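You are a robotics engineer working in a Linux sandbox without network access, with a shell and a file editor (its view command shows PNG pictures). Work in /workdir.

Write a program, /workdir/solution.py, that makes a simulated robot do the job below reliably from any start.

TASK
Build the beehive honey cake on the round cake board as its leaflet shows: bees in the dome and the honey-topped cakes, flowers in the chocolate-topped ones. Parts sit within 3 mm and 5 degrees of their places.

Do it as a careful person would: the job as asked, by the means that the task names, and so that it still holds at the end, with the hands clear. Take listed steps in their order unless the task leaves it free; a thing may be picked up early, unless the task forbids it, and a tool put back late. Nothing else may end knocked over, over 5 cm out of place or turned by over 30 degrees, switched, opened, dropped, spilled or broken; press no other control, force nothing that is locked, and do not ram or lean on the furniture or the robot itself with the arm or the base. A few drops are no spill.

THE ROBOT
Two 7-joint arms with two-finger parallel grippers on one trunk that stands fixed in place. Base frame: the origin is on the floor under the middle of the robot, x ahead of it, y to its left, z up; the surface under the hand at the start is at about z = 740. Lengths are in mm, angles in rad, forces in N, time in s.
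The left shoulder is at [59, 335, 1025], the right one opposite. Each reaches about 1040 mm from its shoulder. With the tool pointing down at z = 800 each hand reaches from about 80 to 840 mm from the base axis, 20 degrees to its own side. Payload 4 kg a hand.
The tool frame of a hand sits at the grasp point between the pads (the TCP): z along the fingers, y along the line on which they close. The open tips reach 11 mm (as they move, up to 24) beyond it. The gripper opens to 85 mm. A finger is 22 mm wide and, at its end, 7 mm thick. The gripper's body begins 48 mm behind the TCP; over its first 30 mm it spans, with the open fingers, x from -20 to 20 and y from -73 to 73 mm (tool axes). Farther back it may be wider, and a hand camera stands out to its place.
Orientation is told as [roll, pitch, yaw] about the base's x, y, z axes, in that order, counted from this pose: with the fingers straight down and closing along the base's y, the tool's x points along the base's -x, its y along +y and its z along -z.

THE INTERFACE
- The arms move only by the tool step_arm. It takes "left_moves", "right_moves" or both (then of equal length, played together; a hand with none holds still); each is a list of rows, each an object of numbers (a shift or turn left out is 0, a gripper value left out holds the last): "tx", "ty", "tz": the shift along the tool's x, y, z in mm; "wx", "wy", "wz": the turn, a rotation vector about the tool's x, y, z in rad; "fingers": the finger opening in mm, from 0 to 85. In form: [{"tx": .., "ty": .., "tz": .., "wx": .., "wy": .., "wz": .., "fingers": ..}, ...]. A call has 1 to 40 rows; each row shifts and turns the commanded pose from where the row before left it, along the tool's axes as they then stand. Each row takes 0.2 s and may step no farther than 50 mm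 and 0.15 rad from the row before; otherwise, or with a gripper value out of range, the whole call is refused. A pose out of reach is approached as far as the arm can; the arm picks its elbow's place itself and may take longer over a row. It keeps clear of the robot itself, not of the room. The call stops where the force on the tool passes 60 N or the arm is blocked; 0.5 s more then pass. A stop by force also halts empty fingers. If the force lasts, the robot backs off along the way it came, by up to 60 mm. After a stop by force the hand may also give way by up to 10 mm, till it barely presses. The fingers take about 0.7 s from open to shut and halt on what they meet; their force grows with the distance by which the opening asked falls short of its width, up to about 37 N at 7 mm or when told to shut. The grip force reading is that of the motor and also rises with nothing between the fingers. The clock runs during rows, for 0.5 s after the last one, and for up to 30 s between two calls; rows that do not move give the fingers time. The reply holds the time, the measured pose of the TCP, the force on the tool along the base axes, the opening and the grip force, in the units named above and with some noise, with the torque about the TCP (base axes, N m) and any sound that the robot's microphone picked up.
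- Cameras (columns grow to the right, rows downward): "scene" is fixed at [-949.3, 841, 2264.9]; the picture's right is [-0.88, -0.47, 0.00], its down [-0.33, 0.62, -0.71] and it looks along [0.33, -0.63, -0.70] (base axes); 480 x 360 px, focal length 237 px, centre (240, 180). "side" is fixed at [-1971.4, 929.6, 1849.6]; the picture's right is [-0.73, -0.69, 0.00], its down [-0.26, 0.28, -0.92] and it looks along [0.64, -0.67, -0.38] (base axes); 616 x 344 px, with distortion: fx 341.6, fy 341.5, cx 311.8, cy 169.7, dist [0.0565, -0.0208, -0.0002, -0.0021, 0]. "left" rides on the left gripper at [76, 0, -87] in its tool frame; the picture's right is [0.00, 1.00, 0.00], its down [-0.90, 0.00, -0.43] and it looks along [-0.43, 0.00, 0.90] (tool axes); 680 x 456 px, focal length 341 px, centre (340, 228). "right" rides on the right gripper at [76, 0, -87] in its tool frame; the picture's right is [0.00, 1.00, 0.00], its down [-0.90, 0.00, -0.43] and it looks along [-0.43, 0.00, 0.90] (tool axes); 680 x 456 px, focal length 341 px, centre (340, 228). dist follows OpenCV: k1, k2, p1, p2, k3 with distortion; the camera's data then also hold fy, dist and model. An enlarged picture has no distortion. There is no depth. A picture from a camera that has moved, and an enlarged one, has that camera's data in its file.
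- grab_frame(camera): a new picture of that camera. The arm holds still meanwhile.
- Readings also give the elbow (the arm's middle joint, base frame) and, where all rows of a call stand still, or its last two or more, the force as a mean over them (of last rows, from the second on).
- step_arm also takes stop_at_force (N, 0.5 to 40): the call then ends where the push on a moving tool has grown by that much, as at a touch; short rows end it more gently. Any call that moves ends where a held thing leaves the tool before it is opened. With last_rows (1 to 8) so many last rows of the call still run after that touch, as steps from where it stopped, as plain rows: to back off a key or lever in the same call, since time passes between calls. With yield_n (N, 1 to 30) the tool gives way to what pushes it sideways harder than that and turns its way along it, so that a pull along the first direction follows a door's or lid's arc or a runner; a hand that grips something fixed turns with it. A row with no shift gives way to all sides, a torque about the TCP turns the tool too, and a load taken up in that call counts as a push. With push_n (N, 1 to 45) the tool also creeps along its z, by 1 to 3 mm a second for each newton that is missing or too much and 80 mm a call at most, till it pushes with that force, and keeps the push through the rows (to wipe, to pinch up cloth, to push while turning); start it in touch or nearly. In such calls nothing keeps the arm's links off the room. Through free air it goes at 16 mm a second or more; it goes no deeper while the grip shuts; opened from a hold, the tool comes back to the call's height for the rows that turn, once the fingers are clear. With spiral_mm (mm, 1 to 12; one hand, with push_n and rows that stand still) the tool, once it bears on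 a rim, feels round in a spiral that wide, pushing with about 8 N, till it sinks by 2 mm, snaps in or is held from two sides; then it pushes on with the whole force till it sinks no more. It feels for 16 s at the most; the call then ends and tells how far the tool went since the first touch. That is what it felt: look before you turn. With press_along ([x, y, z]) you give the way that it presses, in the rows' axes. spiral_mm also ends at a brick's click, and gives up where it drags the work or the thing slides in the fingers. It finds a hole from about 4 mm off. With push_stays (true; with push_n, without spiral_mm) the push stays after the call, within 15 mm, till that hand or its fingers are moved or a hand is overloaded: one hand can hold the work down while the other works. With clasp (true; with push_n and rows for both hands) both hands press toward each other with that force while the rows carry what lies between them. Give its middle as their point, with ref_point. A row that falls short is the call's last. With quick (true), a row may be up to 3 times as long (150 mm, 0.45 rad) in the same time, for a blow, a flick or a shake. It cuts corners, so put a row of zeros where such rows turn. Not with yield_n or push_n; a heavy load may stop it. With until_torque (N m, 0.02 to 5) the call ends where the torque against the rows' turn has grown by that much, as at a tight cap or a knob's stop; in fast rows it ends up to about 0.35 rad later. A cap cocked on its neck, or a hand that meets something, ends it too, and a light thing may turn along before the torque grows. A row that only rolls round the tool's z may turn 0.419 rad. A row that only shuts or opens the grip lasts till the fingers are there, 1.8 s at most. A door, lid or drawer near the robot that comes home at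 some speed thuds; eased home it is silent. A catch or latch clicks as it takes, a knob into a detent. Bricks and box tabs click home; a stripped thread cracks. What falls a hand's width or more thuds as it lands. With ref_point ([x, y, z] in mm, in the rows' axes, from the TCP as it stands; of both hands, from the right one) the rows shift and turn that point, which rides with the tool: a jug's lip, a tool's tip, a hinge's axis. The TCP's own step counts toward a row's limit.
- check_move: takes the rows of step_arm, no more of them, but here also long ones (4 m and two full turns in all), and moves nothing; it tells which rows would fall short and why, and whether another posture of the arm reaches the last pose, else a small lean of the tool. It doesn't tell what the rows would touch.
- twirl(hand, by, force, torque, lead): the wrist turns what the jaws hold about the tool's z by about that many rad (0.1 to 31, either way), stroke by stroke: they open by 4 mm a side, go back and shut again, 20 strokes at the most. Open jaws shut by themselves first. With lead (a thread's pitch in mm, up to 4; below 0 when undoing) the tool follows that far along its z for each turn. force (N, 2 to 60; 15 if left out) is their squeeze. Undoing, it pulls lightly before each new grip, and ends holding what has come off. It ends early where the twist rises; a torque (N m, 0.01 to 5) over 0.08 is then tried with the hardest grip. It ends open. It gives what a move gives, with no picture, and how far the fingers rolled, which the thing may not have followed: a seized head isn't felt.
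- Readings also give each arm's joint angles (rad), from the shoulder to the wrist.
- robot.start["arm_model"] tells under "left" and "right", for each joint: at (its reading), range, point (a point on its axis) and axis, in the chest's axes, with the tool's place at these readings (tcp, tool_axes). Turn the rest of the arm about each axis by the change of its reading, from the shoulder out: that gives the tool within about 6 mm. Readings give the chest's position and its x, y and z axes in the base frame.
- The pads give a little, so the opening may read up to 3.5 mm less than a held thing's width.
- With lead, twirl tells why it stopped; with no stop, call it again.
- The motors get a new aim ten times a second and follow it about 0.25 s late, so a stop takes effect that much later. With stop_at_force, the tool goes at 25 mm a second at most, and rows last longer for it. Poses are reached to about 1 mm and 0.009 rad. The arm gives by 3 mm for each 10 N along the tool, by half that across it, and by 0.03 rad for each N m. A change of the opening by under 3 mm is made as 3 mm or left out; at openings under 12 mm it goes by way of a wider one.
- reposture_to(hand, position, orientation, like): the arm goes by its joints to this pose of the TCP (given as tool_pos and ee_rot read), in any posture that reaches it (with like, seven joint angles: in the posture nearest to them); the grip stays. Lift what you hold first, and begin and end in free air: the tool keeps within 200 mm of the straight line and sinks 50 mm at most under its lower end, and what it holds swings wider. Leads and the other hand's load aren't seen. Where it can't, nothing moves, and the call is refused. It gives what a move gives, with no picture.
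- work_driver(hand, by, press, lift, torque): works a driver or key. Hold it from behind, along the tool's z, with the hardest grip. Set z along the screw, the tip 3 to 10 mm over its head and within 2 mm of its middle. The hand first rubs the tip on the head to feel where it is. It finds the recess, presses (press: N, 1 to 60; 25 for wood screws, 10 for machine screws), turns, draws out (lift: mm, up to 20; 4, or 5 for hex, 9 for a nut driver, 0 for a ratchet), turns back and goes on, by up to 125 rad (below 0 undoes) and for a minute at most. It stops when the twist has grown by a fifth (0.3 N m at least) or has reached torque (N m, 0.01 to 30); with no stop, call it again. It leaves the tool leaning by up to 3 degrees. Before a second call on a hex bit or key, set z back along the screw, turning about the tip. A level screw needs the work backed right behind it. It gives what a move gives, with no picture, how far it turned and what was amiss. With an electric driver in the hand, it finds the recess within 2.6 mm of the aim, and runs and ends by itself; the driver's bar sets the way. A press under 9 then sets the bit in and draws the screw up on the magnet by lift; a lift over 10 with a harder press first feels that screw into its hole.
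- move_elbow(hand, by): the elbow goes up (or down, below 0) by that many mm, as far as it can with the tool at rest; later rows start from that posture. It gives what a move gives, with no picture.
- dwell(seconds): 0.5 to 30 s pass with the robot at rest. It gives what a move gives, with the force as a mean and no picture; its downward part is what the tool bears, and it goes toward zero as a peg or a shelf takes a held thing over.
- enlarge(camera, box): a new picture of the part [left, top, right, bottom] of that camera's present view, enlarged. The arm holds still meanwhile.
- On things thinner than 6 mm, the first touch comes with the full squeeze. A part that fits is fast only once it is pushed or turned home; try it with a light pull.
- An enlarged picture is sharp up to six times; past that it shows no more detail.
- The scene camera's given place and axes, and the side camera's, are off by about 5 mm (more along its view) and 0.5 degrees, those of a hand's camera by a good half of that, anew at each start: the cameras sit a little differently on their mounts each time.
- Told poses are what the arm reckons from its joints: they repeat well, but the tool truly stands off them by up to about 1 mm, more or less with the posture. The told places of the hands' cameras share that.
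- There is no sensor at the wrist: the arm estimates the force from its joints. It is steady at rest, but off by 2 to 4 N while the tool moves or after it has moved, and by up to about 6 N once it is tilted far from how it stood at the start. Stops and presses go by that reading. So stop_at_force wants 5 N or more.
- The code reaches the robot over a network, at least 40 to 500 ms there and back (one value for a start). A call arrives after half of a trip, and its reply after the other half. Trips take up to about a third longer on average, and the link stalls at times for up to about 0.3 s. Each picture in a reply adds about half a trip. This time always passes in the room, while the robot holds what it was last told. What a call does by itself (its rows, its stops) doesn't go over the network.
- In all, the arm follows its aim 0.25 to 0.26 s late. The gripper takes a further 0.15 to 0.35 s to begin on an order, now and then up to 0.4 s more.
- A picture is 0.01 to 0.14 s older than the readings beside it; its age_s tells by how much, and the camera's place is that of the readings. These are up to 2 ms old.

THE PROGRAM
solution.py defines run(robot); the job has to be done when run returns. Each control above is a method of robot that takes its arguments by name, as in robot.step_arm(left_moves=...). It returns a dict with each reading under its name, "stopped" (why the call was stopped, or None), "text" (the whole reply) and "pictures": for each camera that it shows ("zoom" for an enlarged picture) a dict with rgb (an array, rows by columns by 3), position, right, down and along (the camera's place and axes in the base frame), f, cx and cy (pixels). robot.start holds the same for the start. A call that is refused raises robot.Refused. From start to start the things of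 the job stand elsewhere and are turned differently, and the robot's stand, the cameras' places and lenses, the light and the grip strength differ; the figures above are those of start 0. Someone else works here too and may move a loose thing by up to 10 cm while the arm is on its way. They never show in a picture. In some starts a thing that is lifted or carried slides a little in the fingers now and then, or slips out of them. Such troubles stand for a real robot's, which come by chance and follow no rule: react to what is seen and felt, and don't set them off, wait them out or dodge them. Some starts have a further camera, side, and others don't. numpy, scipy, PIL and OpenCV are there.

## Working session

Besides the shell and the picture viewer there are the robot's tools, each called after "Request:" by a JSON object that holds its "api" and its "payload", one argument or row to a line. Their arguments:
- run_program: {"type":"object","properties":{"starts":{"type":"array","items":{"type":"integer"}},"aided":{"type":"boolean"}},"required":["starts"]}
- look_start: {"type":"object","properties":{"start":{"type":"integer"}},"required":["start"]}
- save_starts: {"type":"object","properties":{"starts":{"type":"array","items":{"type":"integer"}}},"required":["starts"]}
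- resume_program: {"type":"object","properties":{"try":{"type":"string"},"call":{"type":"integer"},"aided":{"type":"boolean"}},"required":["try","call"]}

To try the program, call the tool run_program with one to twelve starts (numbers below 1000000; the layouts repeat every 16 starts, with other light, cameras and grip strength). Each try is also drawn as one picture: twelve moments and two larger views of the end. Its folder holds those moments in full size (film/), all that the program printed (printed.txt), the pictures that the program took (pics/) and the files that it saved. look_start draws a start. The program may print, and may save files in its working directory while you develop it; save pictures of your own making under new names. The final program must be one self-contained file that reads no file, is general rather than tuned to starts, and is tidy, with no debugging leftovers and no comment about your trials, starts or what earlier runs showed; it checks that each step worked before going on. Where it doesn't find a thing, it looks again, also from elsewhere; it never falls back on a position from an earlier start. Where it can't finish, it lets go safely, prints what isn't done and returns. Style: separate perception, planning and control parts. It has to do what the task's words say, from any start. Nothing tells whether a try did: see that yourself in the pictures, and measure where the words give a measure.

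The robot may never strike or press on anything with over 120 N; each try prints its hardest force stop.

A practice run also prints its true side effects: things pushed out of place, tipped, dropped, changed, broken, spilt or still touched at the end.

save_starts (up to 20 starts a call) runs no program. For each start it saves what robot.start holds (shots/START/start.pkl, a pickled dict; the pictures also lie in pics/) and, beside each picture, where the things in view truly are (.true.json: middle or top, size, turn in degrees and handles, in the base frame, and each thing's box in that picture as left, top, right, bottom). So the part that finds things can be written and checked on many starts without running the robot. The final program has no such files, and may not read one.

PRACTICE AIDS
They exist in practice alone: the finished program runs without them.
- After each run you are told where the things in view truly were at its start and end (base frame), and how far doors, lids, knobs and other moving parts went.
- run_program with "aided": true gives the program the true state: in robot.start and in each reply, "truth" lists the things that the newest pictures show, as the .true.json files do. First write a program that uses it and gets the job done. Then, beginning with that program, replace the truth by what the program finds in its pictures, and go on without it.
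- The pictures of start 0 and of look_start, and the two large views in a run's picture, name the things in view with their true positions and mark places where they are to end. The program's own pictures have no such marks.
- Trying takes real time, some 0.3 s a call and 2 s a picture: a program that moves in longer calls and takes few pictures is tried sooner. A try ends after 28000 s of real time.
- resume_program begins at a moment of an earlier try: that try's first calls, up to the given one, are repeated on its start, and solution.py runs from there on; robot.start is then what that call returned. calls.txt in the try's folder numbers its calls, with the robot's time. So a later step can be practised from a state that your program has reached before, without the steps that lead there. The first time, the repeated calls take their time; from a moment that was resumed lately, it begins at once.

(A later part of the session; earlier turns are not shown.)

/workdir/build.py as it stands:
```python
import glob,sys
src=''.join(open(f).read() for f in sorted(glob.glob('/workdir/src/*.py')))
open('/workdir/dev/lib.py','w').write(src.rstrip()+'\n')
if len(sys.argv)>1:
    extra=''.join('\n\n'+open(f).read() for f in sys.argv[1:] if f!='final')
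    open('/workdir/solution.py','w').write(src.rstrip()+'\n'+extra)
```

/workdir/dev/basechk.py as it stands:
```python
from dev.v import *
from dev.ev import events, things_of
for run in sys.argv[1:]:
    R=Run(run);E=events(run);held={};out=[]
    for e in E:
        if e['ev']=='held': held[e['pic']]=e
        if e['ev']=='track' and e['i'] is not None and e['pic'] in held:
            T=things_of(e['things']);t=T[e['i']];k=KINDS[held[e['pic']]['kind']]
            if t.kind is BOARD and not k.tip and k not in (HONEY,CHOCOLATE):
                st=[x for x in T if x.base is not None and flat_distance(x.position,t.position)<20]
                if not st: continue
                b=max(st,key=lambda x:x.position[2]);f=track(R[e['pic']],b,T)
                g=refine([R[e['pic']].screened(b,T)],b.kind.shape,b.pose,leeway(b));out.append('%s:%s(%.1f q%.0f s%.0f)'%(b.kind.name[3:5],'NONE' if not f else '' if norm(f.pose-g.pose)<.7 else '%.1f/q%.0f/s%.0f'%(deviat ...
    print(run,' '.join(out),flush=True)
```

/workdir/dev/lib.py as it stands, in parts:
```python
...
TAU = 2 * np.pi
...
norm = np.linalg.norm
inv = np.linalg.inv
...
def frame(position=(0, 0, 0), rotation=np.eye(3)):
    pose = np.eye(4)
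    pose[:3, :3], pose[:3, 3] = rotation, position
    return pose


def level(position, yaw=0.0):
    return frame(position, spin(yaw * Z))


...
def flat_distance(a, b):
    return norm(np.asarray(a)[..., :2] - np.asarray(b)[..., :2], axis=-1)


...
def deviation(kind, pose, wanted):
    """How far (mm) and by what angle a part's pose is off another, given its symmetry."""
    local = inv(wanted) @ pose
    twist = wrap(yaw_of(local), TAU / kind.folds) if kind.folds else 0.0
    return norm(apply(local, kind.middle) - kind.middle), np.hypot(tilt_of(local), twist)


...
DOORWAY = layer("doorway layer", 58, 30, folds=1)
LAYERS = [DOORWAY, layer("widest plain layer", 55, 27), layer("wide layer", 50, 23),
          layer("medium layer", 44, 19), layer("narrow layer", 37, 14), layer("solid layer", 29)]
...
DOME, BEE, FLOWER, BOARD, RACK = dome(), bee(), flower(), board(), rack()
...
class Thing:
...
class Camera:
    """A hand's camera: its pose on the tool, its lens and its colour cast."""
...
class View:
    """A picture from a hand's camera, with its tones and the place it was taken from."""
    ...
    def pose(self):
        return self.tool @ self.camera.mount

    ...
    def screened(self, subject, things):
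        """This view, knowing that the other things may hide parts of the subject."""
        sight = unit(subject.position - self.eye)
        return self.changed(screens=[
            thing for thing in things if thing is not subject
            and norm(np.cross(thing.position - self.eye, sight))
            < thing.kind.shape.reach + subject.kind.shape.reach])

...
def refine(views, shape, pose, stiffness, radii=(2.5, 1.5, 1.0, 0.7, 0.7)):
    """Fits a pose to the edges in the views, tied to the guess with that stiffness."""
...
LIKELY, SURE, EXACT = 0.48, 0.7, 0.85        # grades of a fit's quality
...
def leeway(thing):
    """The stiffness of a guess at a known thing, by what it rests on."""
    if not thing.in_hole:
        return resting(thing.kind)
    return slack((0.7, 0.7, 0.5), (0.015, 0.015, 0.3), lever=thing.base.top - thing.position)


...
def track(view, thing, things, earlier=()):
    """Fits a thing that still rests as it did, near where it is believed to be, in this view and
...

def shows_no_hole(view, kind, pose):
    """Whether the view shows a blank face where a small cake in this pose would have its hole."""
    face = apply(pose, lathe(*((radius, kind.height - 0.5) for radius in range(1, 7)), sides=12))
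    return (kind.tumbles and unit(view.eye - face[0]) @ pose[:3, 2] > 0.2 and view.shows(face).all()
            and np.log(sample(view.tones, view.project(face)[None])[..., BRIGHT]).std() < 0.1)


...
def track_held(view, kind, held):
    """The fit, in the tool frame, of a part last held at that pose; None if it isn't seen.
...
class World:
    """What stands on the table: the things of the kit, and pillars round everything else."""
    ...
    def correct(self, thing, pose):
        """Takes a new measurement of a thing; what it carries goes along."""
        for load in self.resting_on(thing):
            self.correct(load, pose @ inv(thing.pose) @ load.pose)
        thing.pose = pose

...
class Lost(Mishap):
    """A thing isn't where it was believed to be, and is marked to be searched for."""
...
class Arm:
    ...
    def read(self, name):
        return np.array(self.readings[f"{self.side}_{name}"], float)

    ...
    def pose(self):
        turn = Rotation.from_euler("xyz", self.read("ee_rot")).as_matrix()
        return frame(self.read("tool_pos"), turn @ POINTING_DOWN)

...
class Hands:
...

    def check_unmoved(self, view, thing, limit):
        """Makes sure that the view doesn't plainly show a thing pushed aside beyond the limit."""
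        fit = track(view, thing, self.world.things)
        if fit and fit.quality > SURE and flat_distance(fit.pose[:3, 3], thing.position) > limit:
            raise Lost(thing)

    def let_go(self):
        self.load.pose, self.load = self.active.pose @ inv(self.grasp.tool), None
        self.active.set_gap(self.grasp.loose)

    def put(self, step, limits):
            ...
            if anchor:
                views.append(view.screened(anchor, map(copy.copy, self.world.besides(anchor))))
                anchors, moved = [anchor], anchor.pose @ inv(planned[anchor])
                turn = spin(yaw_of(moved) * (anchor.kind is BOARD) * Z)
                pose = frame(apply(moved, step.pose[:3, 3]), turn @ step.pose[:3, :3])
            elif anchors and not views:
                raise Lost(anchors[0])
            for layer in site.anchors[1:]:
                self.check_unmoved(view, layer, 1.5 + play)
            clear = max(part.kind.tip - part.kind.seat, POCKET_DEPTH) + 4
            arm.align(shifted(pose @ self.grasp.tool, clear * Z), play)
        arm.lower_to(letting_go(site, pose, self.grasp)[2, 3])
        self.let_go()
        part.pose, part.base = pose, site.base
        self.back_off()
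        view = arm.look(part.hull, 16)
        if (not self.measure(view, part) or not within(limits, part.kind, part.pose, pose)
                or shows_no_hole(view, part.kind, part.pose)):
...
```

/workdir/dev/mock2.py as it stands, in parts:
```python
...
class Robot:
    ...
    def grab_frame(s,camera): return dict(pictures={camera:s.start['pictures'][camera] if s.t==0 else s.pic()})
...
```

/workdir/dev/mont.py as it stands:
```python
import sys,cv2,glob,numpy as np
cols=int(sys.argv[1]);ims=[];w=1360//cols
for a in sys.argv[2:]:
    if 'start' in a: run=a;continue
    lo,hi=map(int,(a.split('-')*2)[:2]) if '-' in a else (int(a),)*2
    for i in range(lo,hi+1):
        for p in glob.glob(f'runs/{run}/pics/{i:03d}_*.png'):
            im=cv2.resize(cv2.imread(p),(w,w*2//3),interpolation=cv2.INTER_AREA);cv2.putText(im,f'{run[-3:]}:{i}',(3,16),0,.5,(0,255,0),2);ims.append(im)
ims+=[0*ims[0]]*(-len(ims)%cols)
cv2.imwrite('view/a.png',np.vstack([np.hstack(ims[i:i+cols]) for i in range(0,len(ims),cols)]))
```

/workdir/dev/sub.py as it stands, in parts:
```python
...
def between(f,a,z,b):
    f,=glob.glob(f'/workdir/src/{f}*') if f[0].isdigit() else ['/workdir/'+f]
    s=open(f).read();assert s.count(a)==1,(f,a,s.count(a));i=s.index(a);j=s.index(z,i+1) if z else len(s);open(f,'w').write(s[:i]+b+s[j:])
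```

View /workdir/view/a.png

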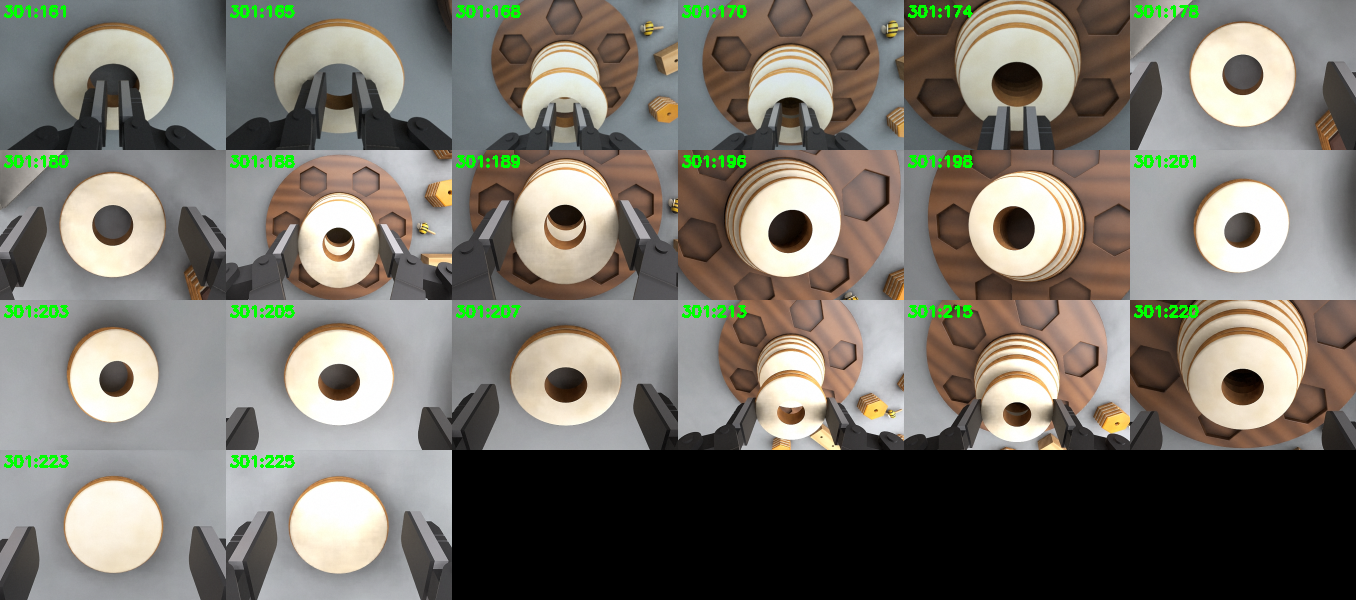

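```bash
cd /workdir && export OMP_NUM_THREADS=1 && python3 - <<'EOF'
import re
s=open('dev/basechk.py').read()
s=s.replace("out.append('%s%d:%s'%(b.kind.name[:5],e['pic'],'NONE' if not f else '%.1f/q%.2f'%(deviation(b.kind,f.pose,b.pose)[0],f.quality)))",
"g=refine([R[e['pic']].screened(b,T)],b.kind.shape,b.pose,leeway(b));out.append('%s:%s(%.1f q%.0f s%.0f)'%(b.kind.name[3:5],'NONE' if not f else '' if norm(f.pose-g.pose)<.7 else '%.1f/q%.0f/s%.0f'%(deviation(b.kind,f.pose,b.pose)[0],100*f.quality,100*f.seen),flat_distance(g.pose[:3,3],b.position),100*g.quality,100*g.seen))")
open('dev/basechk.py','w').write(s)
EOF
python3 -m dev.basechk 037_start233 038_start233 037_start231 037_start235 033_start214 033_start213 033_start216 033_start212; python3 dev/mont.py 6 042_start303 183-196 042_start312 203-227
```

```text
Traceback (most recent call last):
  File "/workdir/dev/basechk.py", line 1, in <module>
    from dev.v import *
  File "/workdir/dev/v.py", line 4, in <module>
    from dev.mont import montage
  File "/workdir/dev/mont.py", line 2, in <module>
    cols=int(sys.argv[1]);ims=[];w=1360//cols
ValueError: invalid literal for int() with base 10: '037_start233'
```

View /workdir/view/a.png

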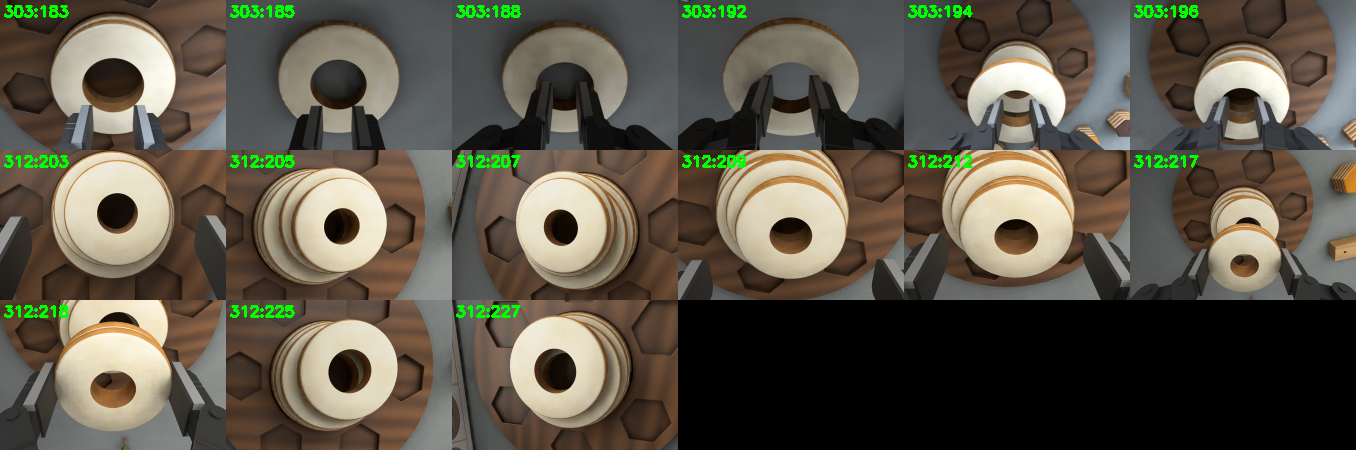

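```bash
cd /workdir && export OMP_NUM_THREADS=1 && mv dev/mont.py dev/pm.py && cat > dev/mont.py <<'EOF'
import cv2,numpy as np
def montage(ims,path,cols=3,w=450):
    ims=[cv2.resize(im,(w,w*456//680),interpolation=cv2.INTER_AREA) for im in ims];ims+=[0*ims[0]]*(-len(ims)%cols)
    cv2.imwrite(path,np.vstack([np.hstack(ims[i:i+cols]) for i in range(0,len(ims),cols)]))
EOF
python3 -m dev.basechk 037_start233 038_start233 037_start231 037_start235 033_start214 033_start213 033_start216 033_start212; python3 dev/pm.py 6 042_start303 203-237
```

```text
037_start233 rw:(0.2 q88 s21) rw:(0.8 q96 s22) es:NONE(0.0 q0 s0) es:(0.5 q85 s17) e :(0.2 q100 s25) e :(0.3 q97 s27) e :9.9/q100/s30(0.3 q7 s25) e :10.7/q50/s28(1.3 q12 s28) iu:NONE(0.3 q83 s15) iu:(0.4 q100 s19) ro:(0.4 q100 s21) ro:(0.5 q100 s17) id:(0.3 q100 s39) id:0.5/q100/s41(0.5 q100 s41) rw:(0.4 q100 s19) rw:(0.8 q92 s21) es:(0.1 q100 s22) es:(0.2 q97 s24) e :0.3/q97/s24(0.3 q97 s24) e :(0.4 q94 s26) iu:0.8/q100/s25(0.8 q100 s25) iu:(0.7 q100 s21) ro:0.1/q100/s27(0.1 q100 s27) ro:(0.6 q100 s20) id:(0.0 q89 s72) id:(0.2 q100 s46)
038_start233 e :10.2/q97/s31(0.2 q10 s25) es:(2.9 q93 s23) es:(2.9 q97 s26) e :(0.2 q97 s25) e :(0.1 q97 s26) iu:NONE(0.3 q88 s13) iu:(0.3 q100 s20) ro:(0.2 q100 s21) ro:(0.4 q100 s17) id:(0.7 q100 s38) id:0.7/q93/s46(0.7 q93 s46)
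037_start231 rw:(0.6 q87 s19) rw:(0.9 q92 s21) es:NONE(0.0 q0 s0) es:(0.5 q86 s18) e :0.4/q100/s25(0.4 q100 s25) e :(0.3 q100 s27) iu:NONE(0.4 q100 s14) iu:(0.8 q100 s20) ro:(0.7 q100 s27) ro:(0.6 q100 s19) id:(0.8 q100 s46) id:(0.4 q100 s34)
037_start235 rw:(0.6 q91 s19) rw:(0.5 q92 s21) es:(0.2 q100 s21) es:(0.2 q97 s24) e :NONE(0.6 q85 s11) e :(0.5 q89 s22) iu:NONE(1.3 q0 s0) iu:(0.2 q100 s19) ro:(0.1 q100 s26) ro:(0.5 q100 s19) id:(0.3 q100 s36) id:(0.5 q100 s52) id:(0.2 q100 s34) id:(0.2 q100 s52)
033_start214 rw:(0.5 q92 s21) rw:0.6/q96/s21(0.6 q96 s21) es:NONE(0.0 q0 s0) es:(0.4 q52 s19) e :0.2/q100/s25(0.2 q100 s25) e :0.4/q100/s26(0.4 q100 s26) iu:(0.3 q100 s17) iu:(0.4 q100 s20) ro:(0.3 q100 s21) ro:(0.5 q100 s18) id:(0.2 q100 s38) id:(0.6 q91 s56)
033_start213 rw:(0.3 q100 s19) rw:(0.3 q96 s21) es:NONE(0.0 q0 s0) es:(0.8 q73 s18) e :(0.2 q97 s24) e :(0.8 q97 s26) iu:NONE(2.1 q100 s10) iu:(2.0 q100 s40) iu:(0.3 q100 s26) ro:(2.0 q100 s22) ro:(0.1 q100 s19) id:(0.2 q100 s39) id:(0.4 q88 s54)
033_start216 rw:(0.1 q100 s20) rw:(0.4 q100 s22) es:0.2/q96/s22(0.2 q96 s22) es:0.4/q100/s24(0.4 q100 s24) e :0.4/q97/s25(0.4 q97 s25) e :0.4/q97/s26(0.4 q97 s26) iu:NONE(0.0 q0 s0) iu:(1.4 q95 s17) ro:(0.5 q100 s21) ro:(0.3 q100 s17) id:(0.8 q95 s36) id:0.3/q100/s54(0.3 q100 s54)
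033_start212 rw:(0.8 q91 s19) rw:(1.0 q88 s21) es:(0.2 q96 s21) es:(0.4 q100 s24) e :0.2/q100/s24(0.2 q100 s24) e :(0.4 q94 s26) iu:NONE(0.7 q100 s8) iu:NONE(0.0 q0 s0) iu:(0.7 q100 s16) ro:(0.4 q100 s21) ro:(0.1 q100 s19) id:(0.6 q100 s48) id:(0.7 q100 s34)
```

View /workdir/view/a.png

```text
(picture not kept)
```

```bash
cd /workdir && export OMP_NUM_THREADS=1 && cat > /tmp/e.py <<'EOF'
from dev.sub import *
between('44', '    def check_unmoved(', '    def let_go(', '')
sub('44', '''                self.check_unmoved(view, layer, 1.5 + play)
''', '''                if has_shifted(view, layer, self.world.things, 1.5 + play):
                    raise Lost(layer)
''')
sub('27', '''def shows_no_hole(''', '''def has_shifted(view, thing, things, limit):
    """Whether the view takes in the spot where a thing is believed to be, and plainly shows the
    thing farther off it than the limit."""
    there = refine([view.screened(thing, things)], thing.kind.shape, thing.pose, leeway(thing))
    fit = there.seen > 0.17 and track(view, thing, things)
    return fit and fit.quality > SURE and flat_distance(fit.pose[:3, 3], thing.position) > limit


def shows_no_hole(''')
EOF
PYTHONPATH=. python3 /tmp/e.py && python3 build.py && sed -n 1,75p src/20_vision.py | grep -n -A22 'class Camera\|class View' | head -70
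```

```text
26:class Camera:
27-    """A hand's camera: its pose on the tool, its lens and its colour cast."""
28-
29-    def __init__(self, picture, tool):
30-        axes = Rotation.from_matrix(np.c_[picture["right"], picture["down"], picture["along"]])
31-        self.mount = inv(tool) @ frame(picture["position"], axes.as_matrix())
32-        self.focal, self.centre = picture["f"], np.array([picture["cx"], picture["cy"]])
33-        grey = table_colour(picture["rgb"])
34-        self.cast = grey / grey[1]
35-
36-    def box_around(self, tool, points, margin):
37-        """The part of the picture to enlarge so as to show these points and a margin (mm)."""
38-        local = apply(inv(tool @ self.mount), points)
39-        scale = self.focal / np.maximum(local[:, 2:], 1)
40-        low = np.clip(((local[:, :2] - margin) * scale + self.centre).min(0), 0, PICTURE_SIZE)
41-        high = np.clip(((local[:, :2] + margin) * scale + self.centre).max(0), 0, PICTURE_SIZE)
42-        half = PICTURE_SIZE / 2 * np.clip(((high - low) / PICTURE_SIZE).max(), 0.18, 1)
43-        middle = np.clip((low + high) / 2, half, PICTURE_SIZE - half)
44-        return [int(round(value)) for value in (*(middle - half), *(middle + half))]
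45-
46-
47:class View:
48-    """A picture from a hand's camera, with its tones and the place it was taken from."""
49-
50-    def __init__(self, picture, camera, tool, gap):
51-        self.camera, self.tool, self.gap, self.screens = camera, tool, gap, []
52-        self.focal, self.centre = picture["f"], np.array([picture["cx"], picture["cy"]]) - 0.5
53-        self.lens = np.array([[self.focal, 0, self.centre[0]], [0, self.focal, self.centre[1]], Z])
54-        rgb = np.ascontiguousarray(picture["rgb"])
55-        if picture.get("dist") is not None:
56-            lens = self.lens.copy()
57-            lens[1, 1] = picture["fy"]
58-            rgb = cv2.undistort(rgb, lens, np.array(picture["dist"], float), None, self.lens)
59-        self.size = np.array(rgb.shape[1::-1])
60-        self.rgb = cv2.GaussianBlur(np.float32((rgb + 4.0) / camera.cast), (0, 0), 0.7)
61-        red, green, blue = cv2.split(self.rgb)
62-        redness, yellowness = np.log(red / green), np.log(green / blue)
63-        self.tones = cv2.merge([green, red - blue, np.clip(redness - yellowness, -0.25, 0.3),
64-                                np.clip(redness + yellowness, -0.1, 0.35)])
65-        self.clear = self._clear_of_gripper()
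66-        plain = (abs(redness) + abs(yellowness) < 0.1) & (self.clear > 0)
67-        self.grey = np.median(green[plain][::7] if plain.any() else green)
68-
69-    @property
```

```bash
cd /workdir && export OMP_NUM_THREADS=1 && cat > dev/raw.py <<'EOF'
# views made from the pictures that a try of the clean build took
from dev.lib import *
import json,glob,os
MOUNT=frame((76,0,-87),Rotation.from_matrix(np.c_[(0,1,0),(-.9,0,-.43),(-.43,0,.9)]).as_matrix())
def picture(p):
    d=json.load(open(p[:-3]+'json'));d['rgb']=cv2.imread(p)[...,::-1];return d
def pics(run): return sorted(glob.glob(f'runs/{run}/pics/*.png'),key=lambda p:int(os.path.basename(p).split('_')[0]))
def view(run,i,side,gap):
    P=pics(run);d=picture(P[i] if i<0 else glob.glob(f'runs/{run}/pics/{i:03d}_*.png')[0]);w=picture([p for p in P if side in p][0])
    tool=lambda d:frame(d['position'],Rotation.from_matrix(np.c_[d['right'],d['down'],d['along']]).as_matrix())@inv(MOUNT)
    return View(d,Camera(w,tool(w)),tool(d),gap)
EOF
cat > /tmp/t.py <<'EOF'
from dev.raw import *
for run,i,xy,side in (('042_start301',188,(567,105),'right'),('042_start303',232,(618,193),'right'),('042_start312',217,(676,217),'right')):
    v=view(run,i,side,69);T=[Thing(BOARD,level((*xy,766),-TAU/4))]
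    for n,k in enumerate([DOORWAY,*LAYERS[1:4]]): T.append(Thing(k,level((*xy,760+16*n)),T[-1]))
    m=T[-1];h=Thing(LAYERS[4],level((*xy,874.5)));f=track_held(v,h.kind,inv(v.tool)@h.pose);h.pose=v.tool@f.pose;T.append(h)
    W=World();W.things=T;W.correct(T[0],track(v,T[0],T).pose)
    g=refine([v.screened(m,T)],m.kind.shape,m.pose,leeway(m));t=track(v,m,T)
    print(run,'held q%.2f'%f.quality,'there seen %.2f q %.2f'%(g.seen,g.quality),t and 'track %.1f q%.2f s%.2f'%(flat_distance(t.pose[:3,3],m.position),t.quality,t.seen),has_shifted(v,m,T,3))
EOF
PYTHONPATH=. python3 /tmp/t.py
```

```text
Traceback (most recent call last):
  File "/tmp/t.py", line 1, in <module>
    from dev.raw import *
  File "/workdir/dev/raw.py", line 2, in <module>
    from dev.lib import *
  File "/workdir/dev/lib.py", line 16, in <module>
    import cv2
ModuleNotFoundError: No module named 'cv2'
```

```bash
cd /workdir && export OMP_NUM_THREADS=1 && cp /tmp/t.py dev/t_shift.py && python3 -m dev.t_shift
```

```text
042_start301 held q1.00 there seen 0.07 q 1.00 None False
042_start303 held q0.80 there seen 0.00 q 0.00 None False
042_start312 held q0.99 there seen 0.38 q 0.09 track 9.7 q1.00 s0.50 True
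```

```bash
cd /workdir && cp -r src bak/src_j && python3 build.py final && awk 'length>100' solution.py; grep -c 'check_unmoved\|pickle' solution.py; md5sum solution.py
```

```text
0
a368b814badec53c553da400afce9375  solution.py
```

Request:
{"api": "run_program", "payload": {
  "starts": [400,401,402,404,405,406]
}}

```text
start 400: the program ran to its end; ended at 1053 s after 588 calls; force stops 0; side effects: none; picture: runs/043_start400/film.png
truly, at the start (base frame, mm): round cake board middle [652.0, 96.0, 753.0], turned -89.0 degrees; doorway cake layer middle [458.0, 364.0, 748.0], turned 85.0 degrees; widest plain cake layer middle [754.0, 300.0, 748.0], turned -91.0 degrees; wide cake layer middle [845.0, 448.0, 748.0], turned 9.0 degrees; medium cake layer middle [611.0, 476.0, 748.0], turned 119.0 degrees; narrow cake layer middle [789.0, -430.0, 748.0], turned 140.0 degrees; solid cake layer middle [865.0, -184.0, 748.0], turned -74.0 degrees; glazed cake dome middle [718.0, -277.0, 751.0], turned -153.0 degrees; honey-topped comb cake middle [614.0, -96.0, 756.0], turned 132.0 degrees; chocolate-topped comb cake middle [762.0, -102.0, 756.0], turned 165.0 degrees; honey-topped comb cake middle [949.0, -159.0, 756.0], turned 13.0 degrees; chocolate-topped comb cake middle [405.0, -113.0, 756.0], turned 88.0 degrees; honey-topped comb cake middle [335.0, -245.0, 756.0], turned -17.0 degrees; chocolate-topped comb cake middle [623.0, -248.0, 756.0], turned -124.0 degrees; sugar bee middle [682.0, -128.0, 747.0], turned -154.0 degrees; sugar flower middle [617.0, -425.0, 756.0], turned -166.0 degrees
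truly, at the end (base frame, mm): round cake board middle [652.0, 96.0, 753.0], turned -89.0 degrees; doorway cake layer middle [653.0, 95.0, 768.0], turned -89.0 degrees; widest plain cake layer middle [652.0, 96.0, 784.0], turned -119.0 degrees; wide cake layer middle [653.0, 95.0, 800.0], turned -111.0 degrees; medium cake layer middle [652.0, 95.0, 816.0], turned 74.0 degrees; narrow cake layer middle [652.0, 96.0, 832.0], turned 172.0 degrees; solid cake layer middle [652.0, 96.0, 848.0], turned -41.0 degrees; glazed cake dome middle [652.0, 96.0, 867.0], turned -92.0 degrees; honey-topped comb cake middle [654.0, 5.0, 776.0], turned 31.0 degrees; chocolate-topped comb cake middle [575.0, 48.0, 776.0], turned 151.0 degrees; honey-topped comb cake middle [572.0, 138.0, 776.0], turned -29.0 degrees; chocolate-topped comb cake middle [650.0, 186.0, 776.0], turned 152.0 degrees; honey-topped comb cake middle [729.0, 143.0, 776.0], turned 32.0 degrees; chocolate-topped comb cake middle [732.0, 53.0, 776.0], turned 151.0 degrees; sugar bee middle [654.0, 5.0, 791.0], turned -89.0 degrees; sugar flower middle [732.0, 52.0, 790.0], turned -17.0 degrees
wide layer: the wide layer isn't where it was

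start 401: the program ran to its end; ended at 1316 s after 649 calls; force stops 0; side effects: none; picture: runs/043_start401/film.png
truly, at the start (base frame, mm): round cake board middle [653.0, 196.0, 753.0], turned -88.0 degrees; doorway cake layer middle [541.0, 573.0, 748.0], turned -178.0 degrees; widest plain cake layer middle [745.0, 405.0, 748.0], turned -90.0 degrees; wide cake layer middle [731.0, 535.0, 748.0], turned 97.0 degrees; medium cake layer middle [502.0, 415.0, 748.0], turned -90.0 degrees; narrow cake layer middle [779.0, 12.0, 748.0], turned -88.0 degrees; solid cake layer middle [819.0, -272.0, 748.0], turned 65.0 degrees; glazed cake dome middle [715.0, -114.0, 751.0], turned 64.0 degrees; honey-topped comb cake middle [378.0, -80.0, 756.0], turned -115.0 degrees; chocolate-topped comb cake middle [672.0, 4.0, 756.0], turned 50.0 degrees; honey-topped comb cake middle [794.0, -85.0, 756.0], turned 40.0 degrees; chocolate-topped comb cake middle [923.0, -107.0, 756.0], turned -43.0 degrees; honey-topped comb cake middle [590.0, -329.0, 756.0], turned 101.0 degrees; chocolate-topped comb cake middle [799.0, -173.0, 756.0], turned 119.0 degrees; sugar bee middle [444.0, 216.0, 747.0], turned 105.0 degrees; sugar flower middle [636.0, -139.0, 756.0], turned 156.0 degrees
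truly, at the end (base frame, mm): round cake board middle [653.0, 196.0, 753.0], turned -88.0 degrees; doorway cake layer middle [653.0, 196.0, 768.0], turned -87.0 degrees; widest plain cake layer middle [653.0, 197.0, 784.0], turned -103.0 degrees; wide cake layer middle [652.0, 197.0, 800.0], turned 69.0 degrees; medium cake layer middle [653.0, 197.0, 816.0], turned -117.0 degrees; narrow cake layer middle [653.0, 196.0, 832.0], turned -174.0 degrees; solid cake layer middle [653.0, 197.0, 848.0], turned 142.0 degrees; glazed cake dome middle [653.0, 197.0, 867.0], turned 141.0 degrees; honey-topped comb cake middle [572.0, 240.0, 776.0], turned -88.0 degrees; chocolate-topped comb cake middle [733.0, 154.0, 776.0], turned 92.0 degrees; honey-topped comb cake middle [657.0, 105.0, 776.0], turned 152.0 degrees; chocolate-topped comb cake middle [649.0, 288.0, 776.0], turned -148.0 degrees; honey-topped comb cake middle [730.0, 245.0, 776.0], turned 152.0 degrees; chocolate-topped comb cake middle [575.0, 148.0, 776.0], turned 92.0 degrees; sugar bee middle [658.0, 105.0, 791.0], turned -88.0 degrees; sugar flower middle [649.0, 287.0, 790.0], turned -88.0 degrees
honey-topped cake: stopped in row 5 (left hand): the held thing left the tool
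honey-topped cake: stopped in row 1 (left hand): the held thing left the tool
sugar flower: the sugar flower isn't where it was

start 402: the program ran to its end; ended at 989 s after 589 calls; force stops 0; side effects: none; picture: runs/043_start402/film.png
truly, at the start (base frame, mm): round cake board middle [619.0, 47.0, 753.0], turned -89.0 degrees; doorway cake layer middle [463.0, 438.0, 748.0], turned -132.0 degrees; widest plain cake layer middle [640.0, 268.0, 748.0], turned -177.0 degrees; wide cake layer middle [804.0, 395.0, 748.0], turned 60.0 degrees; medium cake layer middle [507.0, 274.0, 748.0], turned -174.0 degrees; narrow cake layer middle [743.0, -218.0, 748.0], turned 2.0 degrees; solid cake layer middle [663.0, -350.0, 748.0], turned -6.0 degrees; glazed cake dome middle [575.0, -467.0, 751.0], turned -152.0 degrees; honey-topped comb cake middle [796.0, -318.0, 756.0], turned 45.0 degrees; chocolate-topped comb cake middle [398.0, 44.0, 756.0], turned 35.0 degrees; honey-topped comb cake middle [655.0, -220.0, 756.0], turned -63.0 degrees; chocolate-topped comb cake middle [402.0, -414.0, 756.0], turned 67.0 degrees; honey-topped comb cake middle [704.0, -123.0, 756.0], turned -88.0 degrees; chocolate-topped comb cake middle [594.0, -139.0, 756.0], turned -170.0 degrees; sugar bee middle [430.0, -254.0, 747.0], turned 63.0 degrees; sugar flower middle [384.0, -177.0, 756.0], turned 16.0 degrees
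truly, at the end (base frame, mm): round cake board middle [619.0, 47.0, 753.0], turned -89.0 degrees; doorway cake layer middle [619.0, 47.0, 768.0], turned -90.0 degrees; widest plain cake layer middle [619.0, 48.0, 784.0], turned 154.0 degrees; wide cake layer middle [620.0, 47.0, 800.0], turned 90.0 degrees; medium cake layer middle [619.0, 48.0, 816.0], turned 172.0 degrees; narrow cake layer middle [619.0, 47.0, 832.0], turned 78.0 degrees; solid cake layer middle [618.0, 47.0, 848.0], turned 25.0 degrees; glazed cake dome middle [619.0, 47.0, 867.0], turned -106.0 degrees; honey-topped comb cake middle [696.0, 93.0, 776.0], turned 31.0 degrees; chocolate-topped comb cake middle [542.0, 0.0, 776.0], turned -29.0 degrees; honey-topped comb cake middle [621.0, -43.0, 776.0], turned -149.0 degrees; chocolate-topped comb cake middle [617.0, 138.0, 776.0], turned 31.0 degrees; honey-topped comb cake middle [540.0, 91.0, 776.0], turned 91.0 degrees; chocolate-topped comb cake middle [698.0, 4.0, 776.0], turned 91.0 degrees; sugar bee middle [540.0, 91.0, 791.0], turned -88.0 degrees; sugar flower middle [618.0, 137.0, 790.0], turned 127.0 degrees

start 404: the program ran to its end; ended at 1121 s after 586 calls; force stops 0; side effects: hc comb4 broken; picture: runs/043_start404/film.png
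truly, at the start (base frame, mm): round cake board middle [605.0, 100.0, 753.0], turned -90.0 degrees; doorway cake layer middle [532.0, 479.0, 748.0], turned 60.0 degrees; widest plain cake layer middle [688.0, 300.0, 748.0], turned -93.0 degrees; wide cake layer middle [711.0, 455.0, 748.0], turned -84.0 degrees; medium cake layer middle [549.0, 309.0, 748.0], turned -109.0 degrees; narrow cake layer middle [768.0, -155.0, 748.0], turned -90.0 degrees; solid cake layer middle [871.0, -233.0, 748.0], turned -63.0 degrees; glazed cake dome middle [597.0, -383.0, 751.0], turned 80.0 degrees; honey-topped comb cake middle [663.0, -231.0, 756.0], turned -170.0 degrees; chocolate-topped comb cake middle [584.0, -88.0, 756.0], turned 159.0 degrees; honey-topped comb cake middle [758.0, -387.0, 756.0], turned -54.0 degrees; chocolate-topped comb cake middle [555.0, -202.0, 756.0], turned 112.0 degrees; honey-topped comb cake middle [671.0, -344.0, 756.0], turned -140.0 degrees; chocolate-topped comb cake middle [577.0, -278.0, 756.0], turned -178.0 degrees; sugar bee middle [384.0, -216.0, 747.0], turned 81.0 degrees; sugar flower middle [386.0, 8.0, 756.0], turned -102.0 degrees
truly, at the end (base frame, mm): round cake board middle [576.0, 94.0, 753.0], turned -91.0 degrees; doorway cake layer middle [575.0, 94.0, 768.0], turned -91.0 degrees; widest plain cake layer middle [575.0, 94.0, 784.0], turned -123.0 degrees; wide cake layer middle [575.0, 94.0, 800.0], turned -130.0 degrees; medium cake layer middle [575.0, 95.0, 816.0], turned -140.0 degrees; narrow cake layer middle [576.0, 94.0, 832.0], turned -60.0 degrees; solid cake layer middle [576.0, 94.0, 848.0], turned 11.0 degrees; glazed cake dome middle [576.0, 95.0, 867.0], turned 51.0 degrees; honey-topped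 comb cake middle [656.0, 139.0, 776.0], turned 89.0 degrees; chocolate-topped comb cake middle [653.0, 48.0, 776.0], turned -151.0 degrees; honey-topped comb cake middle [497.0, 141.0, 776.0], turned -31.0 degrees; chocolate-topped comb cake middle [577.0, 185.0, 776.0], turned 29.0 degrees; honey-topped comb cake middle [575.0, 4.0, 776.0], turned 149.0 degrees; chocolate-topped comb cake middle [495.0, 50.0, 776.0], turned 150.0 degrees; sugar bee middle [575.0, 4.0, 791.0], turned -91.0 degrees; sugar flower middle [653.0, 48.0, 790.0], turned -90.0 degrees
doorway layer: the board isn't where it was

start 405: the program ran to its end; ended at 1126 s after 603 calls; force stops 0; side effects: none; picture: runs/043_start405/film.png
truly, at the start (base frame, mm): round cake board middle [641.0, 156.0, 753.0], turned -89.0 degrees; doorway cake layer middle [590.0, 532.0, 748.0], turned 87.0 degrees; widest plain cake layer middle [716.0, 365.0, 748.0], turned -78.0 degrees; wide cake layer middle [754.0, 507.0, 748.0], turned -93.0 degrees; medium cake layer middle [559.0, 382.0, 748.0], turned -66.0 degrees; narrow cake layer middle [964.0, -122.0, 748.0], turned -156.0 degrees; solid cake layer middle [847.0, -294.0, 748.0], turned 8.0 degrees; glazed cake dome middle [684.0, -202.0, 751.0], turned -120.0 degrees; honey-topped comb cake middle [464.0, 118.0, 756.0], turned 98.0 degrees; chocolate-topped comb cake middle [678.0, -60.0, 756.0], turned 140.0 degrees; honey-topped comb cake middle [767.0, -69.0, 756.0], turned 166.0 degrees; chocolate-topped comb cake middle [611.0, -177.0, 756.0], turned -84.0 degrees; honey-topped comb cake middle [437.0, -145.0, 756.0], turned -145.0 degrees; chocolate-topped comb cake middle [429.0, -348.0, 756.0],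 turned 43.0 degrees; sugar bee middle [681.0, -266.0, 747.0], turned -53.0 degrees; sugar flower middle [598.0, -260.0, 756.0], turned -4.0 degrees
truly, at the end (base frame, mm): round cake board middle [641.0, 156.0, 753.0], turned -89.0 degrees; doorway cake layer middle [641.0, 157.0, 768.0], turned -90.0 degrees; widest plain cake layer middle [640.0, 156.0, 784.0], turned -92.0 degrees; wide cake layer middle [641.0, 157.0, 800.0], turned -74.0 degrees; medium cake layer middle [641.0, 157.0, 816.0], turned -81.0 degrees; narrow cake layer middle [640.0, 157.0, 832.0], turned -89.0 degrees; solid cake layer middle [641.0, 156.0, 848.0], turned 54.0 degrees; glazed cake dome middle [641.0, 157.0, 867.0], turned -164.0 degrees; honey-topped comb cake middle [642.0, 66.0, 776.0], turned 91.0 degrees; chocolate-topped comb cake middle [721.0, 113.0, 776.0], turned 91.0 degrees; honey-topped comb cake middle [561.0, 200.0, 776.0], turned 92.0 degrees; chocolate-topped comb cake middle [563.0, 109.0, 776.0], turned -29.0 degrees; honey-topped comb cake middle [718.0, 203.0, 776.0], turned -88.0 degrees; sugar bee middle [641.0, 157.0, 877.0], turned -88.0 degrees; star die middle [355.0, -478.0, 763.0], turned -90.0 degrees; barrel lid middle [340.0, -575.0, 751.0], turned -90.0 degrees
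wide layer: the wide layer isn't where it was
narrow layer: the board isn't where it was
sugar bee: the sugar bee isn't where it was

start 406: the program ran to its end; ended at 1434 s after 726 calls; force stops 0; side effects: none; picture: runs/043_start406/film.png
truly, at the start (base frame, mm): round cake board middle [637.0, 147.0, 753.0], turned -89.0 degrees; doorway cake layer middle [586.0, 485.0, 748.0], turned -102.0 degrees; widest plain cake layer middle [748.0, 353.0, 748.0], turned -91.0 degrees; wide cake layer middle [768.0, 511.0, 748.0], turned -1.0 degrees; medium cake layer middle [563.0, 338.0, 748.0], turned -86.0 degrees; narrow cake layer middle [790.0, -55.0, 748.0], turned -90.0 degrees; solid cake layer middle [800.0, -324.0, 748.0], turned -145.0 degrees; glazed cake dome middle [788.0, -216.0, 751.0], turned -141.0 degrees; honey-topped comb cake middle [691.0, -247.0, 756.0], turned -99.0 degrees; chocolate-topped comb cake middle [648.0, -54.0, 756.0], turned -97.0 degrees; honey-topped comb cake middle [712.0, -167.0, 756.0], turned -109.0 degrees; chocolate-topped comb cake middle [628.0, -166.0, 756.0], turned -64.0 degrees; honey-topped comb cake middle [510.0, -363.0, 756.0], turned 153.0 degrees; chocolate-topped comb cake middle [369.0, -96.0, 756.0], turned -76.0 degrees; sugar bee middle [488.0, -214.0, 747.0], turned 152.0 degrees; sugar flower middle [457.0, 50.0, 756.0], turned 126.0 degrees
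truly, at the end (base frame, mm): round cake board middle [637.0, 147.0, 753.0], turned -89.0 degrees; doorway cake layer middle [637.0, 147.0, 768.0], turned -88.0 degrees; widest plain cake layer middle [637.0, 147.0, 784.0], turned -104.0 degrees; wide cake layer middle [637.0, 147.0, 800.0], turned -14.0 degrees; medium cake layer middle [679.0, 83.0, 797.0], turned -62.0 degrees; narrow cake layer middle [637.0, 148.0, 816.0], turned 48.0 degrees; solid cake layer middle [800.0, -324.0, 748.0], turned -145.0 degrees; glazed cake dome middle [788.0, -216.0, 751.0], turned -141.0 degrees; honey-topped comb cake middle [691.0, -247.0, 756.0], turned -99.0 degrees; chocolate-topped comb cake middle [648.0, -54.0, 756.0], turned -97.0 degrees; honey-topped comb cake middle [712.0, -167.0, 756.0], turned -109.0 degrees; chocolate-topped comb cake middle [628.0, -166.0, 756.0], turned -64.0 degrees; honey-topped comb cake middle [510.0, -363.0, 756.0], turned 153.0 degrees; chocolate-topped comb cake middle [369.0, -96.0, 756.0], turned -76.0 degrees; sugar bee middle [488.0, -214.0, 747.0], turned 152.0 degrees; sugar bee middle [455.0, -41.0, 747.0], turned -72.0 degrees
narrow layer: the narrow layer isn't where it was
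narrow layer: the narrow layer isn't where it was
Not in place: 1 x narrow layer, 1 x solid layer, 1 x dome, 3 x honey-topped cake, 3 x chocolate-topped cake, 4 x sugar bee, 3 x sugar flower
```

```bash
cd /workdir && python3 dev/pm.py 6 043_start406 160-232
```

```text
(no output)
```

View /workdir/view/a.png

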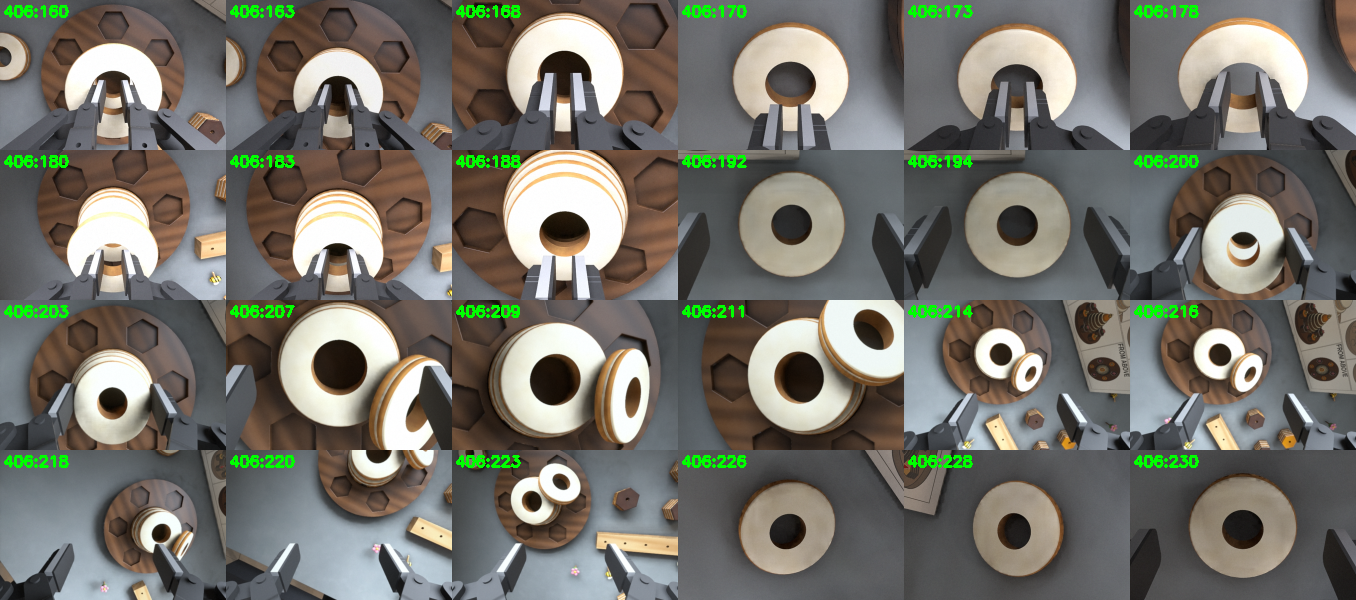

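```bash
cd /workdir && cp solution.py bak/solution_043.py && sed -n 194,208p runs/043_start406/calls.txt | tr '\n' ';'; cat > dev/peek.py <<'EOF'
import numpy as np
def run(robot):
    s=robot.start
    for side in ('right',):
        print(s['time'],*[f"{k} {s.get(side+'_'+k)}" for k in ('tool_pos','ee_rot','wrist_force','torque','finger_gap','grip_force')],s.get('stopped'))
    print([l for l in s['text'].split('\n') if 'sound' in l or 'heard' in l])
    r=robot.grab_frame(camera='right');T=r['truth'];T=T['things'] if isinstance(T,dict) else T
    for u in T:
        if 'layer' in u['name']: print(u['name'][:7],u['centre'],u['yaw'],u['tilt'])
EOF
cp dev/peek.py solution.py
```

```text
(no output)
```

Request:
{"api": "resume_program", "payload": {
  "try": "043_start406",
  "call": 204,
  "aided": true
}}

```text
start 406: the program ran to its end; ended at 405 s after 1 calls; force stops 0; side effects: hc layer5 is still touched; picture: runs/044_start406/film.png
truly, at the start (base frame, mm): round cake board middle [637.0, 147.0, 753.0], turned -89.0 degrees; doorway cake layer middle [586.0, 485.0, 748.0], turned -102.0 degrees; widest plain cake layer middle [748.0, 353.0, 748.0], turned -91.0 degrees; wide cake layer middle [768.0, 511.0, 748.0], turned -1.0 degrees; medium cake layer middle [563.0, 338.0, 748.0], turned -86.0 degrees; narrow cake layer middle [790.0, -55.0, 748.0], turned -90.0 degrees; solid cake layer middle [800.0, -324.0, 748.0], turned -145.0 degrees; glazed cake dome middle [788.0, -216.0, 751.0], turned -141.0 degrees; honey-topped comb cake middle [691.0, -247.0, 756.0], turned -99.0 degrees; chocolate-topped comb cake middle [648.0, -54.0, 756.0], turned -97.0 degrees; honey-topped comb cake middle [712.0, -167.0, 756.0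], turned -109.0 degrees; chocolate-topped comb cake middle [628.0, -166.0, 756.0], turned -64.0 degrees; honey-topped comb cake middle [510.0, -363.0, 756.0], turned 153.0 degrees; chocolate-topped comb cake middle [369.0, -96.0, 756.0], turned -76.0 degrees; sugar bee middle [488.0, -214.0, 747.0], turned 152.0 degrees; sugar flower middle [457.0, 50.0, 756.0], turned 126.0 degrees
truly, at the end (base frame, mm): round cake board middle [637.0, 147.0, 753.0], turned -89.0 degrees; doorway cake layer middle [637.0, 147.0, 768.0], turned -88.0 degrees; widest plain cake layer middle [637.0, 147.0, 784.0], turned -104.0 degrees; wide cake layer middle [637.0, 147.0, 800.0], turned -14.0 degrees; medium cake layer middle [675.0, 88.0, 799.0], turned -60.0 degrees; narrow cake layer middle [639.0, 146.0, 883.0], turned 47.0 degrees; solid cake layer middle [800.0, -324.0, 748.0], turned -145.0 degrees; glazed cake dome middle [788.0, -216.0, 751.0], turned -141.0 degrees; honey-topped comb cake middle [691.0, -247.0, 756.0], turned -99.0 degrees; chocolate-topped comb cake middle [648.0, -54.0, 756.0], turned -97.0 degrees; honey-topped comb cake middle [712.0, -167.0, 756.0], turned -109.0 degrees; chocolate-topped comb cake middle [628.0, -166.0, 756.0], turned -64.0 degrees; honey-topped comb cake middle [510.0, -363.0, 756.0], turned 153.0 degrees; chocolate-topped comb cake middle [369.0, -96.0, 756.0], turned -76.0 degrees; sugar bee middle [488.0, -214.0, 747.0], turned 152.0 degrees; sugar flower middle [457.0, 50.0, 756.0], turned 126.0 degrees
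403.6 tool_pos [342.7, -542.8, 1050.3] ee_rot [0.0, 0.002, 2.493] wrist_force [-1.3, 2.2, -0.3] torque [-0.29, -0.18, -0.06] finger_gap 82.1 grip_force 0.0 None
[]
doorway [637.0, 147.0, 768.0] -88.0 0
widest  [637.0, 147.0, 784.0] -104.0 0
wide ca [637.0, 147.0, 800.0] -14.0 0
medium  [675.0, 88.0, 799.0] -60.0 40
narrow  [639.0, 146.0, 883.0] 47.0 0
solid c [800.0, -324.0, 748.0] -145.0 0
```

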